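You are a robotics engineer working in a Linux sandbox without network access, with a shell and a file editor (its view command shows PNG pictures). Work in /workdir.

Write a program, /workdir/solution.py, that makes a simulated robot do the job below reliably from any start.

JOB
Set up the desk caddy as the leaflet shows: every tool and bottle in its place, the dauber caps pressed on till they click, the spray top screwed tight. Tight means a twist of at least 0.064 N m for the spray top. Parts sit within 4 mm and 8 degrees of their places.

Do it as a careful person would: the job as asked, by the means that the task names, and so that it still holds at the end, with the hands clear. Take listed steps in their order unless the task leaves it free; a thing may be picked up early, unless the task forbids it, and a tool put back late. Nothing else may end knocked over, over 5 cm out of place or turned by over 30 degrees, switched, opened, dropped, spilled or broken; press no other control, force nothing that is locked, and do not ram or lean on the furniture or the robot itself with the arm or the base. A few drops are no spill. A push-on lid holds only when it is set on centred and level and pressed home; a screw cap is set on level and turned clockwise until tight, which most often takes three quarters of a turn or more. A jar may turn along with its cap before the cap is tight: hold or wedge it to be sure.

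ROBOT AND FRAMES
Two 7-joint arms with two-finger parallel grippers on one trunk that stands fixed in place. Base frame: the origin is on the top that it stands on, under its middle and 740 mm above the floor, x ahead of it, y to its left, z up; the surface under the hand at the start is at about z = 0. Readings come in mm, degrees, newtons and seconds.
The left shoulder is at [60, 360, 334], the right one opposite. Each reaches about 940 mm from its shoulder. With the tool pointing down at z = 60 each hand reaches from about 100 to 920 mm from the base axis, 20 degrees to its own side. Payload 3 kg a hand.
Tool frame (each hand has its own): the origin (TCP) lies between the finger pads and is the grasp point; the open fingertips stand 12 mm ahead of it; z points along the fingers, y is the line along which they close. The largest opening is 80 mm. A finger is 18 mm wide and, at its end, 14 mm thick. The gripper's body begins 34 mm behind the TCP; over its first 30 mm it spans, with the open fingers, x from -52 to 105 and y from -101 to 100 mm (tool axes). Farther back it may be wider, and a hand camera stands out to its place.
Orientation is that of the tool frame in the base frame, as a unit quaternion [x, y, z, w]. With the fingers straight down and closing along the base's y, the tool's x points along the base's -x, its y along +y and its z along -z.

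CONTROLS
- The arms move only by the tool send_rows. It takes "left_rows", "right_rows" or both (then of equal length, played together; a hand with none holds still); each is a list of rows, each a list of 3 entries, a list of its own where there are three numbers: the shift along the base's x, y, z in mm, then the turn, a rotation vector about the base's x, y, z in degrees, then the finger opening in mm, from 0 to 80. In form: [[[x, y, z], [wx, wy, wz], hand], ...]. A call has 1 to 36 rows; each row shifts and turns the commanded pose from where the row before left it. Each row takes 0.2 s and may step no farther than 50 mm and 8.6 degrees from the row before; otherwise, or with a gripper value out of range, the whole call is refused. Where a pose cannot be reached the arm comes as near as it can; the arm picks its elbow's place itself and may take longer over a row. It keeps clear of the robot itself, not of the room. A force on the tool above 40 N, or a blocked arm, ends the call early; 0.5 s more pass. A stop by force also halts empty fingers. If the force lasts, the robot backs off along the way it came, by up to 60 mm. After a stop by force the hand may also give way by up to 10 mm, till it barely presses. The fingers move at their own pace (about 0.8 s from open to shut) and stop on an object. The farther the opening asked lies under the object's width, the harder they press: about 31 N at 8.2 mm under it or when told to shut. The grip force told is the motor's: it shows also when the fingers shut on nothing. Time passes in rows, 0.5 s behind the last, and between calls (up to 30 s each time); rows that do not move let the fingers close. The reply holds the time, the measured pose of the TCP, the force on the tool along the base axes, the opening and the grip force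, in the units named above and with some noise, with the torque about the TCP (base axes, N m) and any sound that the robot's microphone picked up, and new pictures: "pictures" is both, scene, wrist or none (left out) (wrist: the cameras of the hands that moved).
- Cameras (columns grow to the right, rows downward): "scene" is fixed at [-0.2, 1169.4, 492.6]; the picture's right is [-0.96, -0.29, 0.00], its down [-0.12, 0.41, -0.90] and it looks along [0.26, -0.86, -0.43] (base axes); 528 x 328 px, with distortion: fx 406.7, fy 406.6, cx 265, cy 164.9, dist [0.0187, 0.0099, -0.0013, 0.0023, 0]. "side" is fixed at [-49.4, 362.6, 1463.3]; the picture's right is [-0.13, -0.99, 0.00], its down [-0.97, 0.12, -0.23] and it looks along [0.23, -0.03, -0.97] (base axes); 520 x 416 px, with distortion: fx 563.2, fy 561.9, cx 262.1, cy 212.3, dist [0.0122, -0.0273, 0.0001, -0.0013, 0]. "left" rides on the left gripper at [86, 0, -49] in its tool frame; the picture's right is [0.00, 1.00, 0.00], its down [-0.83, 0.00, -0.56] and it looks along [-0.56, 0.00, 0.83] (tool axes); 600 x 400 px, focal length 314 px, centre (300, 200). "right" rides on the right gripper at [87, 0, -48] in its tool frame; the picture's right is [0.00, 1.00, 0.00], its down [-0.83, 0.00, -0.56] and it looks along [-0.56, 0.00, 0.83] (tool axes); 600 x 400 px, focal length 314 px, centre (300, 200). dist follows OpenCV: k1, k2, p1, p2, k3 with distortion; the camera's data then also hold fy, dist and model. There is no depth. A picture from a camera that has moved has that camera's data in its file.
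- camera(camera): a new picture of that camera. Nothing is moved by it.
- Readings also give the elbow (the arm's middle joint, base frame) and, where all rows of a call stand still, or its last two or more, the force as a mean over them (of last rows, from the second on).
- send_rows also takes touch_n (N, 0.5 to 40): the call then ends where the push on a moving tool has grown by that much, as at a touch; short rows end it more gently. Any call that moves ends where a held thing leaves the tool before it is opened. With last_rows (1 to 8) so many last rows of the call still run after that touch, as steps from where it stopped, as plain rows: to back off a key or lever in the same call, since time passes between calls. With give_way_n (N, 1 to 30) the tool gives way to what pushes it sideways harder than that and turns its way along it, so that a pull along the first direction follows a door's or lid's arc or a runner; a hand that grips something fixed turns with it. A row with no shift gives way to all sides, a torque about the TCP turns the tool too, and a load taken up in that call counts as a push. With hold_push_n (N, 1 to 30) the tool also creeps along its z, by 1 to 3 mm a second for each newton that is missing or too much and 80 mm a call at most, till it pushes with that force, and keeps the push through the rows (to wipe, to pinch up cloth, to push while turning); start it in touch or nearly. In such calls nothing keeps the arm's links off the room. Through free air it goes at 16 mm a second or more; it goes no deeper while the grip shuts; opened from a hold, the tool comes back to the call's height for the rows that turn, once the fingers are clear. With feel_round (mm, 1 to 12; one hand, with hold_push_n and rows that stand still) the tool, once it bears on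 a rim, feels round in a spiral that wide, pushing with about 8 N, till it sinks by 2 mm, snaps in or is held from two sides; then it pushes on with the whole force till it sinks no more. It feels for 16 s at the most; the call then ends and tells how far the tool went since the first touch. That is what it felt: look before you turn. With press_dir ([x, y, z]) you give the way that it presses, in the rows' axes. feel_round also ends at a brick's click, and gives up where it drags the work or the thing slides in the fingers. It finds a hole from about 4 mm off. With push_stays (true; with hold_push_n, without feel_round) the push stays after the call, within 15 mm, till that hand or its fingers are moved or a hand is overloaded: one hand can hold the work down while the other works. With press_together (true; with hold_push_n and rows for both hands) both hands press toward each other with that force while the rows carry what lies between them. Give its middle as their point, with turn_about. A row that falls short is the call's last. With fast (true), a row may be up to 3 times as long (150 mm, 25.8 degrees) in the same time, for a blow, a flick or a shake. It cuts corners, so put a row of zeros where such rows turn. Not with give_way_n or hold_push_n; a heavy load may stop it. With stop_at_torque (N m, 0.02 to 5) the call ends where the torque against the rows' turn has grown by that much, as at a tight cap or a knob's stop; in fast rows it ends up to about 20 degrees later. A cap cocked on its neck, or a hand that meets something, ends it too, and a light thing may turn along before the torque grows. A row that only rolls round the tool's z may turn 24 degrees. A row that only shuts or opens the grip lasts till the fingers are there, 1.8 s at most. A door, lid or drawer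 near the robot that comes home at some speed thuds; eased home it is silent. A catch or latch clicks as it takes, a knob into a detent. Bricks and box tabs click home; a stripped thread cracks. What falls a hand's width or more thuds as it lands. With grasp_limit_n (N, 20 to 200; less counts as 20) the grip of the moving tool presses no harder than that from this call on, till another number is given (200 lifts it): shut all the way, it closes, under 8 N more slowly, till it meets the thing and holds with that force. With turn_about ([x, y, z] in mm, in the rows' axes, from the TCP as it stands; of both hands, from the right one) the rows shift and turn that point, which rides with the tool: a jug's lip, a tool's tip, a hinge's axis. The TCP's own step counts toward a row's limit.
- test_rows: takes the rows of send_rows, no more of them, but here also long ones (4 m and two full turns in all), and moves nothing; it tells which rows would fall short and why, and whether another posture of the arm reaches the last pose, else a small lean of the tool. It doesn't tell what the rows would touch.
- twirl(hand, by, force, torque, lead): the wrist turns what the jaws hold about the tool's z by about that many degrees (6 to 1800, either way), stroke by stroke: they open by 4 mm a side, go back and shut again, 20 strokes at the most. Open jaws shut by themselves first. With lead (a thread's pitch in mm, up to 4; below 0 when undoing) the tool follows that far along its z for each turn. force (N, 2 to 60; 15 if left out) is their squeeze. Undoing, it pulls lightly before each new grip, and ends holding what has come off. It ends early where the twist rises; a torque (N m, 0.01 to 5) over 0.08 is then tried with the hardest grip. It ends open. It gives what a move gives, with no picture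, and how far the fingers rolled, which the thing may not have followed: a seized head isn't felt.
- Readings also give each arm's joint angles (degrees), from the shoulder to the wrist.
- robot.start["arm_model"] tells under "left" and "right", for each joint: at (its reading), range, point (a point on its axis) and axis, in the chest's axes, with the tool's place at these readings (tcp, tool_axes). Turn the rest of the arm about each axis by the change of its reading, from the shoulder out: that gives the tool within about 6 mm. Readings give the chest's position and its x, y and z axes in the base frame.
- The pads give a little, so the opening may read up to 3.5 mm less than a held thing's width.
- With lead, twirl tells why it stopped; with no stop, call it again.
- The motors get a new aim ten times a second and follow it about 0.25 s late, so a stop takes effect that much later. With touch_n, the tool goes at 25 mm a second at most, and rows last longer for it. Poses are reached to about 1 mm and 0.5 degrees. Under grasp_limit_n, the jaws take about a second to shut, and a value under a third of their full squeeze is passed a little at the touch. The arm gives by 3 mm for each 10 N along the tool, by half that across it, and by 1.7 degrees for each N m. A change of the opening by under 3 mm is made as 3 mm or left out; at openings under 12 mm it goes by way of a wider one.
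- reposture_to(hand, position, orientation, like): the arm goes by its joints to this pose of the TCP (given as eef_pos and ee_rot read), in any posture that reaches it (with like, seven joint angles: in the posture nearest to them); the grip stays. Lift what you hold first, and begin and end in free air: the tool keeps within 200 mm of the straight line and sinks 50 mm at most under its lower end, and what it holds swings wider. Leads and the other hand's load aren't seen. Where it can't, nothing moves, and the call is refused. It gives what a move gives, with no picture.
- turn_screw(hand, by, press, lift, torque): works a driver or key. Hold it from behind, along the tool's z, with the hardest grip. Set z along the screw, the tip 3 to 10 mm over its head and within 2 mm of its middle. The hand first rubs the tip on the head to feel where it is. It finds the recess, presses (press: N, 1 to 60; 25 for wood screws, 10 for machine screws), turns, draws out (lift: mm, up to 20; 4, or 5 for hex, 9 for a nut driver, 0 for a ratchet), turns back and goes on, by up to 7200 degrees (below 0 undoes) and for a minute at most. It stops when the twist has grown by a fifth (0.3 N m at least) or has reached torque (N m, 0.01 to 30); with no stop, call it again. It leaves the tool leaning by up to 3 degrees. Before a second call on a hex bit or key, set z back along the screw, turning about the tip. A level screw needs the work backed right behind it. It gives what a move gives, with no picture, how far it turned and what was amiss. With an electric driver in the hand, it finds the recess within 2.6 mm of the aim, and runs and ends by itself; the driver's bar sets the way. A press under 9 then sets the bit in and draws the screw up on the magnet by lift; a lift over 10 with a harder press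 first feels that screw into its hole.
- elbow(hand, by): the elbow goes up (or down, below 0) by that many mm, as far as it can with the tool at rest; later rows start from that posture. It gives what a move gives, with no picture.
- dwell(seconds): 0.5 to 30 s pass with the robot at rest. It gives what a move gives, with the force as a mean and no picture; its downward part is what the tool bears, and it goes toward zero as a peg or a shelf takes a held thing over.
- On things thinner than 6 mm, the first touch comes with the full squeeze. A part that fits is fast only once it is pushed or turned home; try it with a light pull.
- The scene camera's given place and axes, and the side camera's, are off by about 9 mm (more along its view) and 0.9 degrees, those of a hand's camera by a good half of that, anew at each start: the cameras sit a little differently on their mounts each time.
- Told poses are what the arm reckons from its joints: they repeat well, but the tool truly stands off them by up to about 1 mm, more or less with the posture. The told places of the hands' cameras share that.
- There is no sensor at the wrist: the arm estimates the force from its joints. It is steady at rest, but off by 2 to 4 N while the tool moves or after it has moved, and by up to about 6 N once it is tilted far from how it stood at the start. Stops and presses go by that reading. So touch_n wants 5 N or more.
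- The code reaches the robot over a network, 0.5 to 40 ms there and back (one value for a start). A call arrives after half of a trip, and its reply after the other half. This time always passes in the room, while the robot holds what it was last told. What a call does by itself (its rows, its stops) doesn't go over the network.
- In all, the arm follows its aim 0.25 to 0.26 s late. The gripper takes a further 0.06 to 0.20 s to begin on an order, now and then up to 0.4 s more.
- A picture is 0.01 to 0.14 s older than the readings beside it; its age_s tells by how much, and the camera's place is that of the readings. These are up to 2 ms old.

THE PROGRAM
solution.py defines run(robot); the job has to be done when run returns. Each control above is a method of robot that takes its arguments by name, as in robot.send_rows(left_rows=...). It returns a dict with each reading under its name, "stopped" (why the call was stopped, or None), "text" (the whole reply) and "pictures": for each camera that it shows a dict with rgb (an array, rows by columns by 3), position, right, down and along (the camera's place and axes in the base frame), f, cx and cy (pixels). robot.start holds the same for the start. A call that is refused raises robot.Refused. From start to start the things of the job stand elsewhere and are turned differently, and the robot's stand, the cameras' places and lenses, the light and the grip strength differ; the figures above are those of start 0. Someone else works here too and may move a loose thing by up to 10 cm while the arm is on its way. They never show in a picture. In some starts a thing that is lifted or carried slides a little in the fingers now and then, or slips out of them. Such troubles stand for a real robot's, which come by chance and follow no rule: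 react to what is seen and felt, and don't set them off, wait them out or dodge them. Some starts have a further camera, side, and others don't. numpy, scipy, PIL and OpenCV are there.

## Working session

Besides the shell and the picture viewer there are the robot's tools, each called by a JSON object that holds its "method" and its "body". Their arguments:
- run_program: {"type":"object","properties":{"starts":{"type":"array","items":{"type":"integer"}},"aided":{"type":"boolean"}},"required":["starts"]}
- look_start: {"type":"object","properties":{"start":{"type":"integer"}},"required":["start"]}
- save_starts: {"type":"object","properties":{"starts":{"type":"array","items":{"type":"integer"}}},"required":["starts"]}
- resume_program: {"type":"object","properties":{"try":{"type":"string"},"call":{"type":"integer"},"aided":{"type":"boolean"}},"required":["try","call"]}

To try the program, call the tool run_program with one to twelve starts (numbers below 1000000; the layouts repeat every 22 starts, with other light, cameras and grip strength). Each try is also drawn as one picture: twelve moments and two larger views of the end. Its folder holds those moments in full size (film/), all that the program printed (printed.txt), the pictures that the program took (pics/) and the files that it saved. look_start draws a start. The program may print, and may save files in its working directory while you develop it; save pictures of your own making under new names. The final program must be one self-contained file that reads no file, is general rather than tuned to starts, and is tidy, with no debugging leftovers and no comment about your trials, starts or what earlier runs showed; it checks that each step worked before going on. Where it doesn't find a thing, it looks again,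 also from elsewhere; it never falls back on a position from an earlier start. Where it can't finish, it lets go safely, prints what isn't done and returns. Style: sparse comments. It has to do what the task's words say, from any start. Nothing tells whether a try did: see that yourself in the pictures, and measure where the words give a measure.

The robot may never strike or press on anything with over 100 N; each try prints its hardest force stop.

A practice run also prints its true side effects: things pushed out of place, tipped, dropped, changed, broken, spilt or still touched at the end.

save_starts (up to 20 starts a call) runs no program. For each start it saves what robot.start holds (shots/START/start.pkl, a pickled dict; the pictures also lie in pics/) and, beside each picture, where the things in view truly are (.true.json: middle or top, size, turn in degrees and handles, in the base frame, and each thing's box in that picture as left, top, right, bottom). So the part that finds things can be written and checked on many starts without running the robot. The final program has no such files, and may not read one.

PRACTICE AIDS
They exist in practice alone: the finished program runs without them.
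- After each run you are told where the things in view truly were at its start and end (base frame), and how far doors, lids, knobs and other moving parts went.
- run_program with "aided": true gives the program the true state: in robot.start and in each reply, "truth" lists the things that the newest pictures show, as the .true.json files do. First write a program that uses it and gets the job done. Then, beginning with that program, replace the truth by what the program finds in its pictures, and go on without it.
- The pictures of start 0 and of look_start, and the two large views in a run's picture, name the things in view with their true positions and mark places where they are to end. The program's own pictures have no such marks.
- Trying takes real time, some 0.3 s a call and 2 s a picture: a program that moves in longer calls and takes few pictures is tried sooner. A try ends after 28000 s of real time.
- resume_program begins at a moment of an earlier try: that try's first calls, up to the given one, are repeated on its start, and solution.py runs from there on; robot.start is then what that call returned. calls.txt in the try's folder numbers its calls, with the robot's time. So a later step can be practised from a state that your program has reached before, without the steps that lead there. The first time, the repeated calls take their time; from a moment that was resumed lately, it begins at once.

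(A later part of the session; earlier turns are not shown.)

```bash
cd /workdir && cat src/60_plan.py
```

```text
# ---------------------------------------------------------------- planning

Pick = namedtuple("Pick", "cost arm grip stations")

TOOLS = (*CUP_HOLES, "ruler", "creaser")
# heights at which a thing may be gripped, the best first, and headings of the hand
HOLDS = {
    **{name: ((55, 63, 48), (0,)) for name in DAUBERS},
    "spritz bottle": ((51, 57, 80, 75, 42), (0,)), "mister": ((66, 76, 54), (0,)), "scrubber": ((46, 39), (0,)),
    "dome brush": ((38, 32), (0,)), "cap": ((14, 9.5), (0,)), "spray top": ((13.5, 8), (0,)),
    "cup": ((62, 52), (*range(-60, 61, 20), *range(120, 241, 20))), "divider": ((68, 56), (0,)),
    "glue pen": ((88, 94, 102, 108, 60, 45, 37), (0,)), "detail brush": ((88, 94, 102, 60, 45, 37), (0,)),
    "mop brush": ((88, 94, 104, 116, 70, 50, 37), (0,)), "ruler": ((80, 60, 120, 134, 42, 24), (90, 270, 0, 180)),
    "creaser": ((80, 60, 100, 106, 42, 24), (90, 270, 0, 180)),
}
# how far from upright a thing rights itself when it is let go
RIGHTING = {"spray top": 28, "cap": 28}
# the dome is a ball that squirts out unless the pads have this, its middle, well between them
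BELLY = UP * 31
REST_COST, LAY_COST, PASS_COST, PINCH_COST, FAR_COST, CRAMPED_COST = 12.0, 34.0, 9.0, 15.0, 2.0, 30.0
MEETING_GAP, HOVER, APPROACH = 120, 24, 60
BARE = Relief(np.zeros(GRID_SIZE, np.float32))


def make_grip(shape, pose, cost):
    """The grip with the tool at this pose in the thing's frame, or None if the hand doesn't fit round it there."""
    points = pose.inv()(shape.points[::3])
    x, y, z = abs(points[:, 0]), abs(points[:, 1]), points[:, 2]
    pads = (x < 9) & (z > -6) & (z < 12)
    if not pads.any() or within(PALM, points[z < -30], 3).any():
        return None
    width = 2 * y[pads].max()
    touched = shape.points[::3][pads & (2 * y > width - 1.2)]
    if np.ptp(touched[:, 2]) < 4 or (2 * y[(x < 11) & (z < 0)] > width + 2).any():
        return None
    return grip_at(shape, pose, width, cost)


@cache
def grips_of(kind):
    shape, (heights, spins) = SHAPES[kind], HOLDS[kind]
    shifts = [(0, 0, 0), (0, 4, 1), (0, 8, 3)]
    if shape.height < 40:
        shifts += [(aside, back, price + 4) for _, back, price in shifts for aside in (-5, 5)]
    grips = []
    for (rank, height), spin, lean in product(enumerate(heights), spins, np.arange(-90, 91, 7.5)):
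        for aside, back, price in shifts + [(0, 11, 8)] * int(abs(lean) == 90):
            pose = Pose(UP * height, tool_axes(spin, lean)).nudged((aside, 0, -back, 0, 0, 0))
            price += rank / 3 + abs(lean) / (60 if kind in TOOLS else 18) + 1.5 * bool(lean % 15) + (spin % 90 > 0)
            if kind == "dome brush":
                price += 1.5 * np.maximum(0, abs(pose.inv()(BELLY)) - (5, 0, 7)).sum()
            grips.append(make_grip(shape, pose, price))
    grips = sorted(filter(None, grips), key=lambda grip: grip.cost)
    return grips + [grip._replace(pose=CAP_OVER @ grip.pose) for grip in grips if kind == "cap" and grip.pose.R[2, 2] > -0.9]


def spins_of(thing):
    """The turns about its own axis that leave a thing as it was."""
    return rz(np.arange(0, 360, 15.0 if thing.shape.order == 0 else 180.0 if thing.kind == "divider" else 360.0))


def levelled(thing, pose):
    """The same pose, with a round thing spun so that its x lies level."""
    if thing.shape.order or not 20 < pose.tilt() < 160:
        return pose
    return Pose(pose.p, rz(heading(pose.R[:, 2]) + 90) @ rx(pose.tilt()))


def hover_over(thing, pose, grip):
    """How far the hand has to rise from a grip for its fingertips to be above the thing."""
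    return float(np.clip(pose(thing.shape.corners)[:, 2].max() + 20 - pose(grip.pose.p)[2], 20, 60))


def alike(p, R, tool):
    return (norm(p - tool.p) < 20) & ((R * tool.R).sum((-1, -2)) > 2.86)


def ball_gaps(a, b, mine, theirs):
    gaps = norm(a[:, mine, None] - b[:, None, theirs]) - BALL_RADII[mine, None] - BALL_RADII[theirs]
    return gaps.min((1, 2))


def own_gap(balls, relief):
    """The gap between an arm's links and its own base or what stands on the desk."""
    gap = ball_gaps(balls, balls, BALL_LINKS >= 5, BALL_LINKS <= 2) - 12
    for size, margin in ((BALL_RADII < 50, 54), (BALL_RADII >= 50, 66)):
        k = size & (BALL_LINKS >= 4) & ~IN_HAND
        gap = np.minimum(gap, (balls[:, k, 2] - 0.9 * BALL_RADII[k] - relief.height(balls[:, k], margin)).min(1))
    return gap


def hands_fit(one, other, room=14):
    """Whether two hands can have these grips at once, and come and go."""
    wrists = norm(backed(one.pose, 220).p - backed(other.pose, 220).p)
    if one.pose.R[:, 2] @ other.pose.R[:, 2] < -0.75 or wrists < 300 + 2 * room:
        return False
    for a, b in ((one, other), (other, one)):
        cloud = (a.pose.inv() @ b.pose)(np.vstack([PALM_CLOUD, finger_cloud(b.opening)])[::2])
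        if within(np.vstack([PALM, finger_boxes(a.opening)]), cloud, room).any():
            return False
    return True


class Planner:
    def __init__(self, world, arms):
        self.world, self.arms = world, arms
        self.barred = []

    def other(self, arm):
        return next(other for other in self.arms if other is not arm)

    def free_arms(self):
        return [arm for arm in self.arms if not arm.held]

    def room(self, p, R, opening, relief):
        """The price of the narrowest gap between the hand at each pose and what stands around."""
        cost, k = np.full(len(p), np.inf), np.flatnonzero(R[:, 2, 2] < 0.1)
        axes, origin = R.transpose(0, 2, 1).astype(np.float32), p[:, None].astype(np.float32)
        for margin, price in ((2, 8), (4, 3), (8, 1), (14, 0)):
            for cloud, side, above in ((finger_cloud(opening), margin, 0.3 + margin / 20), (PALM_CLOUD, margin + 4, margin + 2)):
                points = cloud @ axes[k] + origin[k]
                k = k[(points[..., 2] - relief.height(points, side) > above).all(1)]
            cost[k] = price
        return cost

    def gap_between(self, arm, balls, beside, hands_meet=False):
        """The gap to the other arm in this posture."""
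        theirs, every = self.other(arm).chain.balls(beside[None]), BALL_LINKS >= 0
        return np.minimum(ball_gaps(balls, theirs, (BALL_LINKS >= 1) & ~IN_HAND, every),
                          ball_gaps(balls, theirs, IN_HAND, ~IN_HAND if hands_meet else every))

    def crowding(self, arm, balls, beside, hands_meet=False):
        gap = self.gap_between(arm, balls, beside, hands_meet)
        return np.where(gap > 18, np.maximum(0, 65 - gap) / 8 + 8 * (gap < 42), np.inf)

    def strain(self, arm, q, relief, beside=None, hands_meet=False):
        """The price of each posture for being near a joint's end, the room or the other arm, parked if not beside it."""
        other, balls = self.other(arm), arm.chain.balls(q)
        slack, gap = arm.chain.slack(q), own_gap(balls, relief)
        cost = self.crowding(arm, balls, other.berth.posture if beside is None else beside, hands_meet)
        k = np.flatnonzero((cost > FAR_COST) & (beside is None))
        cost[k] = np.minimum(cost[k], FAR_COST + self.crowding(arm, balls[k], other.far_berth.posture))
        cost += np.maximum(0, 20 - slack) / 6 + np.maximum(0, 40 - gap) / 12 + np.maximum(0, 15 - gap) / 2
        cost += abs(q[:, 2]) / 150 + np.maximum(0, abs(q[:, 4]) - 100) / 20
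        return np.where((slack > 2) & (gap > 5), cost, np.inf)

    def stations(self, arm, p, R, opening, relief, rise, cost=0.0, beside=None, approach=0):
        """Those of the tool's poses that the arm can take and rise from, by their index, the best first.

        approach: how much higher yet it should get."""
        cost = cost + self.room(p, R, opening, relief)
        for barred_arm, tool in self.barred:
            cost[(barred_arm is arm) & alike(p, R, tool)] = np.inf
        k = np.flatnonzero(np.isfinite(cost) & (norm(p - 150 * R[:, :, 2] - arm.chain.shoulder) < 830))
        if not len(k):
            return {}
        q, ok = arm.chain.postures(p[k], R[k])
        k, q = np.repeat(k, ok.sum(1)), q[ok]
        if not len(k):
            return {}
        high, ok = arm.chain.solve(q, p[k] + rise * UP, R[k], 5)
        strain = np.maximum(*(self.strain(arm, v, relief, beside) for v in (q, high))) + np.where(ok, 0, np.inf)
        if approach:
            high, ok = arm.chain.solve(high, p[k] + (rise + approach) * UP, R[k], 5)
            strain = np.maximum(strain, np.minimum(self.strain(arm, high, relief, beside) + 99 * ~ok, CRAMPED_COST))
        best = {}
        for i in np.argsort(cost[k] + strain):
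            if np.isfinite(strain[i]):
                best.setdefault(k[i], Station(cost[k[i]] + strain[i], Pose(p[k[i]], R[k[i]]), q[i], strain[i]))
        return best

    def stations_for(self, arm, thing, pose, grip, relief, rise, level=False, approach=0):
        R = pose.R @ spins_of(thing)
        p, R = pose.p + R @ grip.pose.p, R @ grip.pose.R
        cost = np.where(abs(R[:, 2, 1]) > 0.3, np.inf, 6 * abs(R[:, 2, 1])) if level else 0.0
        return list(self.stations(arm, p, R, grip.opening, relief, rise, cost, approach=approach).values())

    def viewpoints(self, arm, target, distances, taken=(), alone=True):
        """Stations from which the hand's camera looks at a point, unlike the views already taken.

        distances: the best and the farthest. If the arm isn't alone, it looks past the other from the side."""
        other, u = self.other(arm), DICE.uniform(-1, 1, (500, 5))
        R = tool_axes(180 * u[:, 0], 28 + 60 * u[:, 1])
        aside = u[:, 2:4] ** 3 * (0.25, 0.4)
        ray = np.einsum("nij,nj->ni", R @ EYE.R, unit(np.c_[aside, np.ones(len(u))]))
        far = np.interp(u[:, 4] ** 2, (0, 1), distances)
        eye, slant = target - far[:, None] * ray, np.degrees(np.arccos(-ray[:, 2]))
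        cost = abs(slant - (0 if alone else 50)) / 25 + (far - distances[0]) / 60 + 4 * norm(aside)
        for view in taken:
            cost += 6 * np.exp(-(norm(ray - unit(target - view.pose.p)) / 0.55) ** 2)
        relief = self.world.relief(other.held)
        cost += 6 * relief.hides(np.tile(target + 15 * UP, (len(u), 1)), eye)
        if not alone:
            offsets = other.chain.balls(other.posture[None])[0] - target
            along = np.clip(-ray @ offsets.T, 0, far[:, None])
            gap = (norm(offsets + along[..., None] * ray[:, None]) - BALL_RADII).min(1)
            cost += np.where(gap > 0, np.maximum(0, 40 - gap) / 10, np.inf)
        relief, beside = Relief(relief.widened[0] + 25), None if alone else other.posture
        return list(self.stations(arm, eye - R @ EYE.p, R, 80, relief, 10, cost, beside).values())

    def press_points(self, arm, top):
        """Stations with the shut fingertips on a point."""
        yaw, lean = (v.ravel() for v in np.meshgrid(np.arange(0, 360, 15.0), (0.0, 15.0, -15.0, 30.0, -30.0)))
        R = tool_axes(yaw, lean)
        p = top - np.einsum("nij,nj->ni", R, np.c_[-9 * np.sign(lean), 0 * lean, 12 + 0 * lean])
        return list(self.stations(arm, p + 3 * UP, R, 0, self.world.relief(), 20, abs(lean) / 4).values())

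    def push_points(self, arm, thing, shift):
        """Stations with the shut fingertips behind a thing, from which they can push it along by this shift."""
        way, points = unit(shift), thing.pose(thing.shape.points[::5])
        points = points[np.argsort(-points[:, 2])]
        ups = 2.5, min(14, np.ptp(points[:, 2]) / 2)
        spin, lean, up = (v.ravel() for v in np.meshgrid(np.arange(0, 360, 30.0), np.arange(-45, 46, 7.5), ups))
        R = tool_axes(heading(way) + spin, lean)
        fingers, p = finger_cloud(0) @ R.transpose(0, 2, 1), thing.centre - 8 * R[:, :, 2]
        p[:, 2] = points[-1, 2] + up - fingers[..., 2].min(1)
        fingers += p[:, None]
        rear = np.interp(3 - fingers[..., 2], -points[:, 2], np.minimum.accumulate(points @ way), left=np.inf)
        p -= way * ((fingers @ way - rear).max(1, keepdims=True) + 6)
        others, cost = self.world.relief(thing), abs(lean) / 15 + 2.0 * (spin % 90 > 0) + up / 10
        cost += np.max([self.room(p + share * shift, R, 0, others) for share in (0.25, 0.5, 0.75)], 0)
        ends = self.stations(arm, p + shift, R, 0, others, 40, cost)
        cost = np.array([ends[k].cost if k in ends else np.inf for k in range(len(p))])
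        return list(self.stations(arm, p, R, 0, self.world.relief(), 40, cost).values())

    def meeting(self, giver, grip, taken, back):
        """Stations in the air for a hand-over, each that far back along its fingers, or None."""
        taker, relief = self.other(giver), self.world.relief(giver.held)
        a, b = grip.pose.R[:, 2], taken.pose.R[:, 2]
        own = np.c_[unit(np.cross(a + b, a - b)), unit(b - a), unit(a + b)]
        u = DICE.uniform(-1, 1, (240, 6))
        R = rz(90 * (giver.side - 1) + 50 * u[:, 0]) @ ry(60 * u[:, 1]) @ rx(25 * u[:, 2]) @ DOWN @ own.T
        p = (430, 0, 290) + (90, 130, 90) * u[:, 3:] - R @ (grip.pose.p + taken.pose.p) / 2
        load = giver.held.shape.points[::60] @ R.transpose(0, 2, 1) + p[:, None]
        cost = np.where((load[..., 2] > relief.height(load, 24) + 50).all(1), u[:, 5], np.inf)
        ends = []
        for arm, tool in ((giver, grip.pose), (taker, taken.pose)):
            ends.append(self.stations(arm, p + R @ tool.p, R @ tool.R, 80, relief, 10, cost))
            cost = np.where(np.isin(np.arange(len(p)), list(ends[0])), 0, np.inf)
        for k in sorted(ends[1], key=lambda k: ends[0][k].cost + ends[1][k].cost)[:20]:
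            pair = []
            for arm, mine, theirs in ((giver, ends[0][k], ends[1][k]), (taker, ends[1][k], ends[0][k])):
                tool = backed(mine.tool, back)
                q, ok = arm.chain.posture_near(mine.posture, tool)
                strain = self.strain(arm, np.vstack([mine.posture, q]), relief, theirs.posture, True).max()
                if ok and strain < 4 and not any(x is arm and norm(t.p - tool.p) < 8 for x, t in self.barred):
                    pair.append(Station(0.0, tool, q, 0.0))
            if len(pair) == 2:
                return pair
        return None


class Errand:
    """The ways of bringing one thing to its seat: straight, from hand to hand, or with a rest on the desk.

    Without a seat, the thing only goes to a free spot."""

    def __init__(self, planner, thing, seat=None, relief=None):
        self.planner, self.thing, self.seat = planner, thing, seat
        self.relief = relief or planner.world.relief(thing)
        self.grips = grips_of(thing.kind)
        self.known = {}

    def recall(self, key, work):
            self.known[key] = work()

    def seatings(self, arm, grip):
        kind, upright = self.thing.kind, -grip.pose.R[2, 2]
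        askew = (kind == "spray top" and (upright < 0.98 or norm(grip.pose.p[:2]) > 3)) or (kind == "cap" and upright < 0.77)
        if not self.seat or askew:
            return []
        rise = SEATS[self.thing.name].depth + HOVER
        return self.recall((arm.name, grip), lambda: self.planner.stations_for(
            arm, self.thing, self.seat, grip, self.relief, rise, approach=APPROACH * (kind in TOOLS)))

    def seating_cost(self, arm, grip):
        stations = self.seatings(arm, grip)
        if not stations:
            return np.inf
        balked = any(other is arm and norm(tool.p - stations[0].tool.p) < 50 for other, tool in self.planner.barred)
        return stations[0].cost + 15 * (balked and self.thing.kind in TOOLS)

    def takers(self, arm, aim):
        """The grips that this arm can take the thing over with, to "seat", "pass" or "rest" it, with their cost."""
        def priced():
            grips = [grip for grip in self.grips if grip.cost < 3.6 and abs(grip.pose.R[2, 2]) < 0.1]
            if aim == "rest":
                costs = [self.resting_cost(grip) for grip in grips]
            elif aim == "pass":
                costs = [self.passing_cost(arm, grip, ["seat"]) for grip in grips]
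            else:
                grips = [grip for grip in self.grips if grip.cost < 5.5]
                costs = [self.seating_cost(arm, grip) for grip in grips]
            pairs = [(grip.cost + cost, grip) for grip, cost in zip(grips, costs) if np.isfinite(cost)]
            return sorted(pairs, key=lambda pair: pair[0])[:60]

        return self.recall((arm.name, aim), priced)

    def passes(self, arm, grip, aims):
        """Grips for the other hand to take the thing over with, the best first."""
        for aim in aims if self.thing.kind in TOOLS else ():
            for (cost, taker), spin in product(self.takers(self.planner.other(arm), aim), spins_of(self.thing)[::3]):
                turned = taker._replace(pose=Pose(R=spin) @ taker.pose)
                if hands_fit(grip, turned):
                    yield cost + PASS_COST, turned

    def passing_cost(self, arm, grip, aims=("seat", "pass")):
        return next(self.passes(arm, grip, aims), (np.inf,))[0]

    def rest_poses(self):
        """Poses over the origin in which the thing may be put down, with their cost and the pose that it ends in."""
        shape, slant = self.thing.shape, RIGHTING.get(self.thing.kind, 0)
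        poses = [(REST_COST if tilt == 0 else LAY_COST, shape.resting(tilt), shape.resting(tilt)) for tilt in shape.rests]
        poses += [(REST_COST + tilt / 10, shape.resting(tilt), shape.resting(0)) for tilt in (slant / 2, slant) if slant]
        poses += [(LAY_COST + 2, shape.resting(105), shape.resting(90))] * (self.thing.kind == "cap")
        poses += [(cost + 3, pose.raised(15), end) for cost, pose, end in poses if self.thing.kind in TOOLS]
        return [] if self.thing.kind == "divider" else sorted(poses, key=lambda pose: pose[0])

    def rest_choices(self, grip):
        choices = []
        for cost, pose, end in self.rest_poses():
            R = pose.R @ spins_of(self.thing)
            p, R = pose.p + R @ grip.pose.p, R @ grip.pose.R
            room = self.planner.room(p, R, grip.opening, BARE) + np.where(abs(R[:, 2, 1]) > 0.3, np.inf, 0)
            if np.isfinite(room).any():
                choices.append((cost + room.min(), pose, end))
        return sorted(choices, key=lambda choice: choice[0])

    def resting_cost(self, grip):
        return min((choice[0] for choice in self.rest_choices(grip)), default=np.inf) + 4 * len(self.thing.rests)

    def freedom(self):
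        """How far each cell of the desk is from the nearest other thing."""
        return cv2.distanceTransform((self.relief.widened[0] == 0).astype(np.uint8), cv2.DIST_L2, 3) * CELL

    def free_spots(self):
        """Places on the desk with room around them, the best first."""
        spots = np.mgrid[160:560:20, -600:800:20, 0:1].reshape(3, -1).T.astype(float)
        room = self.freedom()[cells(spots)] - self.thing.shape.reach
        way = norm(spots - self.thing.centre * (1, 1, 0)) + norm(spots - self.planner.world["caddy"].pose.p)
        cost = np.where(room > 20, np.maximum(0, 110 - room) / 10 + way / 300 + (spots[:, 1] > 700), np.inf)
        while np.isfinite(cost).any():
            spot = spots[cost.argmin()]
            yield spot
            cost[norm(spots - spot) < 70] = np.inf

    def rest(self, arm, grip):
        """Stations for putting the thing down so that it can go on from there, with its pose then, or None."""
        options = []
        for (_, pose, end), spot in product(self.rest_choices(grip)[:2], islice(self.free_spots(), 10)):
            for yaw in (0,) if pose.tilt() < 1 and not self.thing.shape.order else range(0, 360, 45):
                at = flat_pose(*spot, yaw)
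                stations = self.planner.stations_for(arm, self.thing, at @ pose, grip, self.relief, 40, True)
                if stations:
                    options.append((stations[0].cost + len(options) / 6, stations, at @ end))
            if len(options) > 30:
                break
        best = np.inf, None
        for cost, stations, end in sorted(options, key=lambda option: option[0])[:12]:
            if cost + 2 < best[0]:
                cost += min(self.pick(end, end.tilt() > 20).cost, 200) if self.seat else 0
                best = min(best, (cost, (stations, end)), key=lambda option: option[0])
        return best[1]

    def pick_stations(self, arm, pose, grip):
        if self.thing.kind == "dome brush" and pose.tilt() > 20 and norm(grip.pose.p - BELLY) > 3:
            return []
        return self.planner.stations_for(arm, self.thing, pose, grip, self.relief, hover_over(self.thing, pose, grip), True)

    def pick(self, supposed=None, relays=True):
        """The arm, the grip and the stations with which the best whole way begins, from its pose or a supposed one."""
        pose = levelled(self.thing, supposed or self.thing.pose)
        best, options = Pick(np.inf, None, None, []), []
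        for grip, arm in product(self.grips, self.planner.arms if supposed else self.planner.free_arms()):
            cost = grip.cost + 0.7 * arm.parked
            stations = self.pick_stations(arm, pose, grip) if cost < best.cost - 1 else None
            if stations:
                options.append(Pick(cost + stations[0].cost, arm, grip, stations))
                onward = self.seating_cost(arm, grip) if self.seat else self.resting_cost(grip) - REST_COST
                best = min(best, options[-1]._replace(cost=options[-1].cost + onward), key=lambda pick: pick.cost)
        for option in sorted(options, key=lambda pick: pick.cost)[:60] if relays and self.seat else ():
            if option.cost + PASS_COST + 3 < best.cost:
                onward = min(self.resting_cost(option.grip), self.passing_cost(option.arm, option.grip))
                best = min(best, option._replace(cost=option.cost + onward), key=lambda pick: pick.cost)
        return best

    def reaching_cost(self, enough=np.inf):
        """The cost of the best grip on the thing where it is, or of the first that is good enough."""
        pose, best = levelled(self.thing, self.thing.pose), np.inf
        for grip, arm in product(self.grips, self.planner.arms):
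            if best >= enough and grip.cost < best:
                best = min([best, *(grip.cost + station.cost for station in self.pick_stations(arm, pose, grip)[:1])])
        return best

    def pinches(self, u):
        """A pose of the tool round the thing for each row of numbers, as low as the hand gets there, and its cost."""
        thing, R = self.thing, tool_axes(180 * u[:, 0], 60 * u[:, 1]) @ rx(12 * u[:, 2] ** 3)
        p = thing.centre + 14 * u[:, 3:4] * unit(R[:, :, 0] * (1, 1, 0))
        hand = np.vstack([PALM_CLOUD, finger_cloud(46)]) @ R.transpose(0, 2, 1).astype("f") + p[:, None].astype("f")
        p[:, 2] += np.maximum(0, (self.relief.height(hand, 6) - hand[..., 2]).max(1) + 4.1) + 4 * u[:, 4] ** 4
        x, y, z = np.moveaxis((thing.pose(thing.shape.points[::6]) - p[:, None]) @ R, -1, 0)
        p += R[:, :, 1] * (y.max(1) + y.min(1))[:, None] / 2
        between, on_pad = np.mean((abs(x) < 9) & (z < 11), axis=1), np.minimum(9 - abs(x), 12 - z)
        bite = np.min([np.where(out > out.max(1, keepdims=True) - 1.5, on_pad, -9).max(1) for out in (y, -y)], 0)
        endwise = abs(R[:, :, 1] @ thing.pose.R[:, 2])
        cost = np.maximum(0, 0.5 - between) * 30 + np.maximum(0, 4.5 - bite) * (2 + 3 * endwise)
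        return p, R, np.where(between > 0.08, PINCH_COST + cost + 6 * abs(np.sin(2 * np.arccos(endwise))), np.inf)

    def pinch(self):
        """A loose grip from any side, enough to lift a small thing out of a corner."""
        best, leads = Pick(np.inf, None, None, []), {}
        for spread in np.geomspace(0.5, 0.02, 36) if self.thing.shape.height < 40 else ():
            u = DICE.uniform(-1, 1, (800, 5))
            for k, (_, middle) in enumerate(sorted(leads.values(), key=lambda lead: lead[0])[:4]):
                u[k::5] = np.clip(middle + spread * u[k::5], -1, 1)
            p, R, cost = self.pinches(u)
            cost[cost > best.cost + 20 * spread] = np.inf
            for arm in self.planner.free_arms():
                for k, station in self.planner.stations(arm, p, R, 46, self.relief, 30, cost).items():
                    sector = arm, round(4 * u[k, 0])
                    if station.cost < leads.get(sector, (np.inf,))[0]:
                        leads[sector] = station.cost, u[k]
                    if station.cost < best.cost:
                        best = Pick(station.cost, arm, Grip(self.thing.pose.inv() @ station.tool, 25, 46, 0.0, 14), [station])
            if best.cost < PINCH_COST + 3:
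                break
        return best

    def shove(self):
        """An arm, its stations and the shift that push the thing to where a hand gets at it, or None."""
        thing, free, options = self.thing, self.freedom(), []
        points = thing.pose(thing.shape.points[::10])
        for way, length in product(rz(np.arange(0, 360, 15.0))[:, :, 0], (40, 80, 120)):
            swept = points + way * np.linspace(8, length + 15, 12)[:, None, None]
            if (swept[..., 2] > self.relief.height(swept) - 1.5).all():
                rolls = norm(np.cross(way, thing.pose.R[:, 2])) * (thing.pose.tilt() > 20 and not thing.shape.order)
                options.append((4 * rolls + length / 40 - min(free[cells(swept[-1])].min(), 60) / 15, length * way))
        for (_, shift), arm in product(sorted(options, key=lambda option: option[0]), self.planner.free_arms()):
            stations = self.planner.push_points(arm, thing, shift)
            if stations and self.pick(thing.pose.shifted(shift - 7 * unit(shift))).arm:
                return arm, stations, shift
        return None
```

```bash
cd /workdir && cat src/50_arm.py; cat dev/st.py dev/hooks.py dev/t_spot.py
```

```text
# ---------------------------------------------------------------- arms

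# Boxes in the tool's frame; a finger's y counts outward from its pad.
FINGER = np.array([((-9, 0, -4), (9, 14.5, 12)), ((-10, 0, -12), (10, 18, -4)), ((-10, 0, -20), (10, 22, -12)),
                   ((-11, 2, -34), (11, 27, -20))], float)
PALM = np.array([((-21, -102, -50), (21, 102, -34)), ((-26, -102, -75), (26, 102, -50)),
                 ((-32, -102, -105), (32, 102, -75)), ((-52, -18, -86), (-20, 18, -42)),
                 ((82, -16, -54), (99, 16, -46)), ((72, -16, -64), (106, 16, -54)), ((72, -16, -88), (111, 16, -64)),
                 ((20, -8, -100), (75, 8, -60))], float)
FINGER_OUTLINE = np.array([(side * x, y, z) for side in (-1, 1) for x, y, z in (
    (9, 0, 12), (9, 14, 12), (9, 0, -6), (11, 20, -6), (12, 4, -30), (15, 60, -34))], float)
ROUND = unit(np.array([way for way in product((-1.0, 0, 1), repeat=3) if any(way)]))
EYE = Pose((86, 0, -49), ry(-34.2))

Station = namedtuple("Station", "cost tool posture strain")
Grip = namedtuple("Grip", "pose width opening cost play", defaults=[4.5])


class Setback(Exception):
    """A step that didn't go as planned."""


class Impasse(Setback):
    """A step that won't go better if it is tried again."""


class NoWay(Setback):
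    """A move that the arm can't make."""


class Bump(Setback):
    """The hand or its load met something at this place."""

    def __init__(self, arm):
        super().__init__(f"the {arm.name} hand met something")
        self.place = arm.pose.p


class Dropped(Setback):
    def __init__(self, arm):
        super().__init__(f"it slipped out of the {arm.name} hand")
        self.arm = arm


def finger_boxes(opening):
    one = FINGER + (0, opening / 2, 0)
    return np.vstack([one, np.sort(one * (1, -1, 1), axis=1)])


def within(boxes, points, margin):
    points = points[..., None, :]
    return ((points > boxes[:, 0] - margin) & (points < boxes[:, 1] + margin)).all(-1).any(-1)


def box_cloud(boxes, step):
    clouds = []
    for low, high in boxes:
        axes = [np.linspace(a, b, int(np.ceil((b - a) / step)) + 1) for a, b in zip(low, high)]
        grid = np.stack(np.meshgrid(*axes), -1).reshape(-1, 3)
        clouds.append(grid[((grid == low) | (grid == high)).any(1)])
    cloud = np.vstack(clouds)
    return cloud[~within(boxes, cloud, -0.5)].astype(np.float32)


@cache
def finger_cloud(opening):
    return box_cloud(finger_boxes(opening), 9)


PALM_CLOUD = box_cloud(PALM, 14)


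def grip_at(shape, pose, width, cost):
    """A grip whose opening also lets the fingers rise past a round thing's head."""
    body = shape.parts[0]
    head = 0 if shape.order else 2 * body.half[body.z > pose.p[2]].max(initial=0)
    return Grip(pose, width, min(80, 2 * round(max(width + 10, head + 5, 16) / 2)), cost)


def backed(tool, by):
    return tool.shifted(-by * tool.R[:, 2])


class Arm:
    def __init__(self, name, robot, readings):
        self.name, self.robot, self.readings = name, robot, readings
        self.chain = Chain(robot.start["arm_model"][name], np.array(robot.start["chest position"]))
        self.camera, self.opening = Camera(), 80.0
        self.held = self.hold = self.meant = self.taken = self.slid = None
        self.heard, self.trail, self.refused, self.balks = "", [], [], 0
        self.side = np.sign(self.chain.shoulder[1])
        self.berth, self.far_berth = (self.station_towards(bearing * self.side) for bearing in (70, 150))

    def station_towards(self, bearing):
        tool = Pose(self.chain.shoulder * (1, 1, 0) + rz(bearing) @ (420, 0, 380), tool_axes(bearing))
        return Station(0.0, tool, self.chain.postures(tool.p[None], tool.R[None])[0][0, 0], 0.0)

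    def reading(self, name):
        return np.array(self.readings[f"{self.name}_{name}"], float)

    @property
    def pose(self):
        return Pose(self.reading("eef_pos"), Rotation.from_quat(self.reading("ee_rot")).as_matrix())

    @property
    def posture(self):
        return self.reading("joint angles")

    @property
    def width(self):
        return float(self.reading("width"))

    def at(self, station):
        return norm(self.pose.p - station.tool.p) < 30

    @property
    def parked(self):
        return self.at(self.berth) or self.at(self.far_berth)

    def load(self):
        """Points over what it holds, and over where that may have slid to, in the tool's frame."""
        holds = (self.hold, self.slid or self.hold) if self.held else ()
        return np.vstack([np.zeros((0, 3)), *(hold(self.held.shape.points[::25]) for hold in holds)])

    def cloud(self, opening=None):
        """Points over the hand and its load, with the fingers as they are and at this opening."""
        widths = {round(self.width), round(self.width if opening is None else opening)}
        return np.vstack([PALM_CLOUD, *map(finger_cloud, widths), self.load()]).astype(np.float32)

    def screens(self):
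        """The corners of each box that the hand is made of."""
        boxes = np.vstack([PALM, finger_boxes(self.width)])
        return [self.pose(list(product(*box.T))) for box in boxes]

    def link_screens(self):
        """Points round each ball of the arm's links."""
        balls = self.chain.balls(self.posture[None])[0]
        return [ball + 0.85 * radius * ROUND for ball, radius in zip(balls, LINK_BALLS[:, 4])]

    def sees(self, point):
        x, y, z = (self.pose @ EYE).inv()(point)
        return abs(x) < 0.55 * z and abs(y) < 0.85 * z

    def ask(self, control, **arguments):
        try:
            return getattr(self.robot, control)(**arguments)
        except self.robot.Refused as refusal:
            raise NoWay(f"the {self.name} arm refuses: {refusal}") from None

    def call(self, control, **arguments):
        reply = self.ask(control, **arguments)
        self.readings.update(reply)
        self.heard += str(reply.get("heard", ""))
        if self.held:
            self.held.pose = self.pose @ self.hold
        return reply

    def rows(self, start, pose, mm, degrees=8.0):
        n = steps_between(start, pose, mm, degrees)
        return [[((pose.p - start.p) / n).tolist(), (rotvec(pose.R @ start.R.T) / n).tolist(), self.opening]] * n

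    def still(self, count):
        return [[[0, 0, 0], [0, 0, 0], self.opening]] * count

    def send(self, rows, pictures=None, **options):
        for first in range(0, len(rows), 36):
            wanted = {"pictures": pictures} if pictures and first + 36 >= len(rows) else {}
            reply = self.call("send_rows", **{f"{self.name}_rows": rows[first:first + 36]}, **wanted, **options)
            if reply["stopped"]:
                break
        self.mind_load(reply)
        return reply

    def mind_load(self, reply):
        if self.held and "left the tool" in (reply["stopped"] or ""):
            raise Dropped(self)

    def can_glide(self, *path):
        rows = [row for a, b in zip([self.pose, *path], path) for row in self.rows(a, b, 900, 90)]
        return "fall short" not in self.ask("test_rows", **{f"{self.name}_rows": rows})["text"]

    def ceiling(self, limit):
        """The height to which the robot lets the hand rise straight up."""
        heights = np.arange(self.pose.p[2] + 25, limit, 25)[::-1]
        return next((z + 1 for z in heights if self.can_glide(self.pose.at_height(z))), 0)

    def glide(self, *path, mm=40.0, opening=None, look=False):
        """Moves through free air, with a new opening after the first leg; gives the camera's view there if asked."""
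        rows = []
        for a, b in zip([self.pose, *path], path):
            rows += self.rows(a, b, mm)
            self.trail.append((a, None))
            self.opening = self.opening if opening is None else opening
        reply = self.send(rows + self.still(2 * look), "wrist" if look else None)
        if reply["stopped"]:
            raise Bump(self)
        if path and norm(self.pose.p - path[-1].p) > 8:
            raise NoWay(f"the {self.name} hand falls short")
        return self.view(reply) if look else None

    def retrace(self):
        """Goes back along its trail."""
        for by_rows, stops in groupby(self.trail[::-1], lambda stop: stop[1] is None):
            if by_rows:
                self.glide(*(tool for tool, _ in stops))
            elif not all(self.swing(*stop, piecemeal=True) for stop in stops):
                raise NoWay(f"the {self.name} hand can't go back")

    def look(self):
        return self.glide(look=True)

    def view(self, reply):
        fingers = [self.pose((FINGER_OUTLINE + (0, self.width / 2, 0)) * (1, side, 1)) for side in (-1, 1)]
        view = View(reply["pictures"][self.name], self.camera, fingers)
        view.tool = self.pose
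        return view

    def feel(self, *legs, force=8.0):
        """Goes to each (pose, mm a row) till it touches something; tells whether it did."""
        starts = [self.pose, *(pose for pose, _ in legs)]
        rows = [row for start, (pose, mm) in zip(starts, legs) for row in self.rows(start, pose, mm, 2)]
        return bool(self.send(rows + self.still(1), touch_n=force)["stopped"])

    @property
    def push(self):
        return self.reading("contact_force")[2]

    def bear(self, force, turn=0.0, **options):
        """Turns about the vertical, and sinks or rises by what brings its push nearer to this force."""
        sink = np.clip(0.08 * (force - self.push), -2, 1.5)
        if self.send([[[0, 0, -sink / 2], [0, 0, turn / 2], self.opening]] * 2, **options)["stopped"]:
            raise Bump(self)

    def set_fingers(self, opening):
        self.opening = float(np.clip(opening, 0, 80))
        self.send(self.still(1))

    def grasp(self, thing, hold, goal, grip):
        """Shuts the fingers on a thing that would have this pose in the tool's frame, were the tool at its goal."""
        self.meant, hold = grip._replace(pose=hold.inv()), hold.shifted(self.pose.inv()(goal.p) * (1, 0, 1))
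        self.set_fingers(0)
        if abs(self.width + 0.5 - grip.width) > grip.play:
            raise Setback(f"the {self.name} hand shut to {self.width:.0f} mm, not {grip.width:.0f}")
        level = rz(heading(self.pose.R[:, 1]) - 90)
        self.held, self.hold, self.taken = thing, hold, (hold, Pose(R=self.pose.R.T @ level))
        self.heard, self.slid, self.balks, thing.host = "", None, 0, None

    def grip(self):
        return grip_at(self.held.shape, self.hold.inv(), self.width + 0.5, 0.0)

    def ease(self):
        """Takes the push off the tool."""
        for _ in range(3):
            if self.push > 5:
                self.send([[[0, 0, 0.22 * (self.push - 2)], [0, 0, 0], self.opening]] * 2)

    def let_go(self, opening):
        self.held = None
        self.set_fingers(opening)

    def reposture(self, tool, posture):
        """The reply, or None if the robot finds no way."""
        with suppress(NoWay):
            return self.call("reposture_to", hand=self.name, position=tool.p.tolist(), like=posture.tolist(),
                             orientation=Rotation.from_matrix(tool.R).as_quat().tolist())

    def swing(self, tool, posture, piecemeal=False):
        """Goes by the joints, or in pieces if the robot won't do it in one; tells whether it got there."""
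        start = self.pose, self.posture
        reply = self.reposture(tool, posture)
        if not reply:
            return piecemeal and self.swing_in_pieces(tool, posture)
        self.trail.append(start)
        self.mind_load(reply)
        if reply["stopped"]:
            bump = Bump(self)
            self.reposture(*start)
            raise bump
        return True

    def swing_in_pieces(self, tool, posture):
        q = np.linspace(self.posture, posture, 2 + int(apart(self.posture, posture) // 150))[1:]
        for stop, way in zip([*map(Pose, *self.chain.tool(q))][:-1] + [tool], q):
            if not self.swing(stop, way):
                if not self.can_glide(stop):
                    self.refused.append(way)
                    return False
                self.glide(stop)
        return True
from v import *
class _R:
    class Refused(Exception): pass
    def test_rows(s,**k): return {'text':''}
_LC={}
def rundir(n): return sorted(glob.glob('/workdir/runs/'+n+'*'))[-1]
def logof(n):
    if n not in _LC:
        import glob as _g
        _LC[n]=pickle.loads(b''.join(open(p,'rb').read() for p in sorted(_g.glob(rundir(n)+'/log*.part'))+_g.glob(rundir(n)+'/log.pkl')))
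    return _LC[n]
def state(n,i,after=False):
    """job with readings after call i and the world as before it (or before the next call)"""
    L=logof(n);r=_R();r.start=L[0];j=Job(r);rd=j.arms[0].readings
    for x in L[:i+1]: rd.update({k:v for k,v in x.items() if k!='pictures'})
    w=L[min(i+after,len(L)-1)]['world'];W=j.world;W.wall=w['wall'];P=lambda a:a and Pose(*a)
    for name,(p,h,f) in w['things'].items(): W[name].pose,W[name].host,W[name].fast=P(p),h and W[h],f
    W.clutter=np.kron(L[0]['clutter'],np.ones((5,5),np.float32));W.bulk=np.kron(L[0]['bulk'],np.ones((5,5)))>0
    for a in j.arms:
        e,t,h,hold,tk,a.opening=w['arms'][a.name];a.camera.error,a.camera.tables=P(e),(list(t) if isinstance(t,list) else [np.array(L[40]['world']['arms'][a.name][1])]*6)
        a.held,a.hold,a.taken=h and W[h],P(hold),tk and tuple(map(P,tk))
        if a.held: a.held.pose=a.pose@a.hold
    j.arm=j.view=None
    for a in j.arms:
        p=(L[i].get('pictures') or {}).get(a.name)
        if p: j.arm,j.view=a,a.view({'pictures':{a.name:{**p,'rgb':cv2.imdecode(p['rgb'],1)}}})
    j.rec=L[i];return j
def picidx(n): return [i for i,r in enumerate(logof(n)) if i and set(r.get('pictures') or ())&set(HANDS)]
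def views_of(n,lo,hi):
    out=[]
    for i in picidx(n):
        if lo<=i<=hi:
            j=state(n,i,True);out.append(j.view.without(*j.lookout.backdrop(j.arm),edge=1))
    return out
_wrap(Job,'take',lambda s,t,p:f'{t.name} {p.arm.name} {_gd(p.grip.pose)} c{p.cost:.1f} at {_pd(t.pose)}')
_wrap(Job,'insert',lambda s,a,st,seat:f'{a.held.name} {a.name} {_gd(a.hold.inv())} c{st[0].cost:.1f}')
_wrap(Job,'hand_over',lambda s,a,g,st:f'{a.held.name} {a.name} {_gd(a.hold.inv())} -> {_gd(g.pose)}')
_wrap(Job,'put_down',lambda s,a,st,p:f'{a.held.name} {a.name} {_pd(p)}')
_wrap(Job,'shove',lambda s,t,a,st,sh:f'{t.name} {a.name} {sh.round()}')
_wrap(Job,'put_back',lambda s,a:a.held.name)
_wrap(Job,'press',lambda s,c:c.name)
_wrap(Job,'set_aside',lambda s,c:c.name)
_wrap(Job,'screw',lambda s,a:'',lambda s,r,a:(s.world['spray top'].fast,np.round([np.mean(s.world['spray top'].twists[k:k+8]) for k in range(0,len(s.world['spray top'].twists),8)],2)))
_wrap(Job,'aim',None,lambda s,r,a,seat:f'{(r[0].p-a.pose.p).round(1)} {rotvec(r[0].R@a.pose.R.T).round(1)} {r[1]}')
_wrap(Lookout,'seek',lambda s,t,*a:t.name,lambda s,r,t,*a:_pd(t.pose))
_wrap(Lookout,'inspect',lambda s:'')
_wrap(Lookout,'calibrate',None,lambda s,r,*a:str([np.r_[x.camera.error.p,rotvec(x.camera.error.R)].round(1).tolist() for x in s.arms])+_pd(s.world['caddy'].pose))
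_wrap(World,'find',None,lambda s,r,t,*a,**k:f'{t.name} {_pd(r[0])} {r[1]:.2f}')
_sight=Lookout.sight
def _sight2(s,t,v,*a):
    p0=t.pose;pose,sure=s.world.settle(t,t.pose,v,s.world.relief(t,clutter=False))
    _say('  sight',t.name,(pose(t.shape.centre)-p0(t.shape.centre)).round(1),'%.1f'%twist(pose.R@p0.R.T),'%.2f'%sure);return _sight(s,t,v,*a)
Lookout.sight=_sight2
_ch=Lookout.check_hold
def _ch2(s,a,v,*x,**k):
    h0,t0=a.taken[0],a.taken;r=_ch(s,a,v,*x,**k);t=a.held;rel=s.world.relief(t,clutter=False)
    _say('  hold',(a.taken[1].R.T@(a.hold.p-h0.p)).round(1),rotvec(a.hold.R@h0.R.T).round(1),'like %.2f'%s.world.likeness(t,t.pose,v,rel)[0],'own' if v[0].camera is a.camera else 'wit%d'%len(v),'w',a.width,'SLID'*(a.taken is not t0),'suspect %s'%(a.taken[1].R.T@(a.slid.p-h0.p)).round(1) if a.slid else '');return r
Lookout.check_hold=_ch2
_wrap(Arm,'feel',None,lambda s,r,*l,**k:f'{r} left {(s.pose.p-l[-1][0].p).round(1)} F{s.reading("contact_force").round()}')
_wrap(Arm,'bear',None,lambda s,r,*l,**k:f'{s.pose.p.round(1)} F{s.reading("contact_force").round()} Tz{s.reading("wrist_torque")[2]}')
_wrap(Pilot,'travel',None,lambda s,r,a,*l,**k:f'{a.name} {a.pose.p.round()} c{r.cost:.1f} q{a.posture.round().astype(int).tolist()}')
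_wrap(Lookout,'audit',None,lambda s,r,v:[t.name for t in s.world.things.values() if t.doubted])
from t_slant import *
from st import _LC
for n,lo,hi,name in cases+[('051_start488',754,770,'mop brush'),('051_start503',909,925,'mop brush'),('050_start477',742,760,'mop brush')]:
    ks=[i for i in picidx(n) if lo<=i<=hi][:2];V=views_of(n,lo,hi)[:2];j=state(n,ks[1]);W=j.world;t=W[name]
    near=V[0].pose.p+V[0].pose.R[:,2]*(-V[0].pose.p[2]/V[0].pose.R[2,2]);t.doubted=t.pose is not None
    if t.host is None: t.last_place=near
    was=t.pose;t0=time.time();ok=j.lookout.spot(t,V,around(near,200+t.shape.reach))
    print(n,name,ok,was is not None,t.pose and d(t,t.pose),t.host and t.host.name,'%.1fs'%(time.time()-t0))
    if ok and not t.seated:
        p=Errand(j.planner,t,W.seat(t)).pick();print('      pick %.1f'%p.cost,p.arm and p.arm.name,p.grip and p.grip.pose.p)
    _LC.clear()
```

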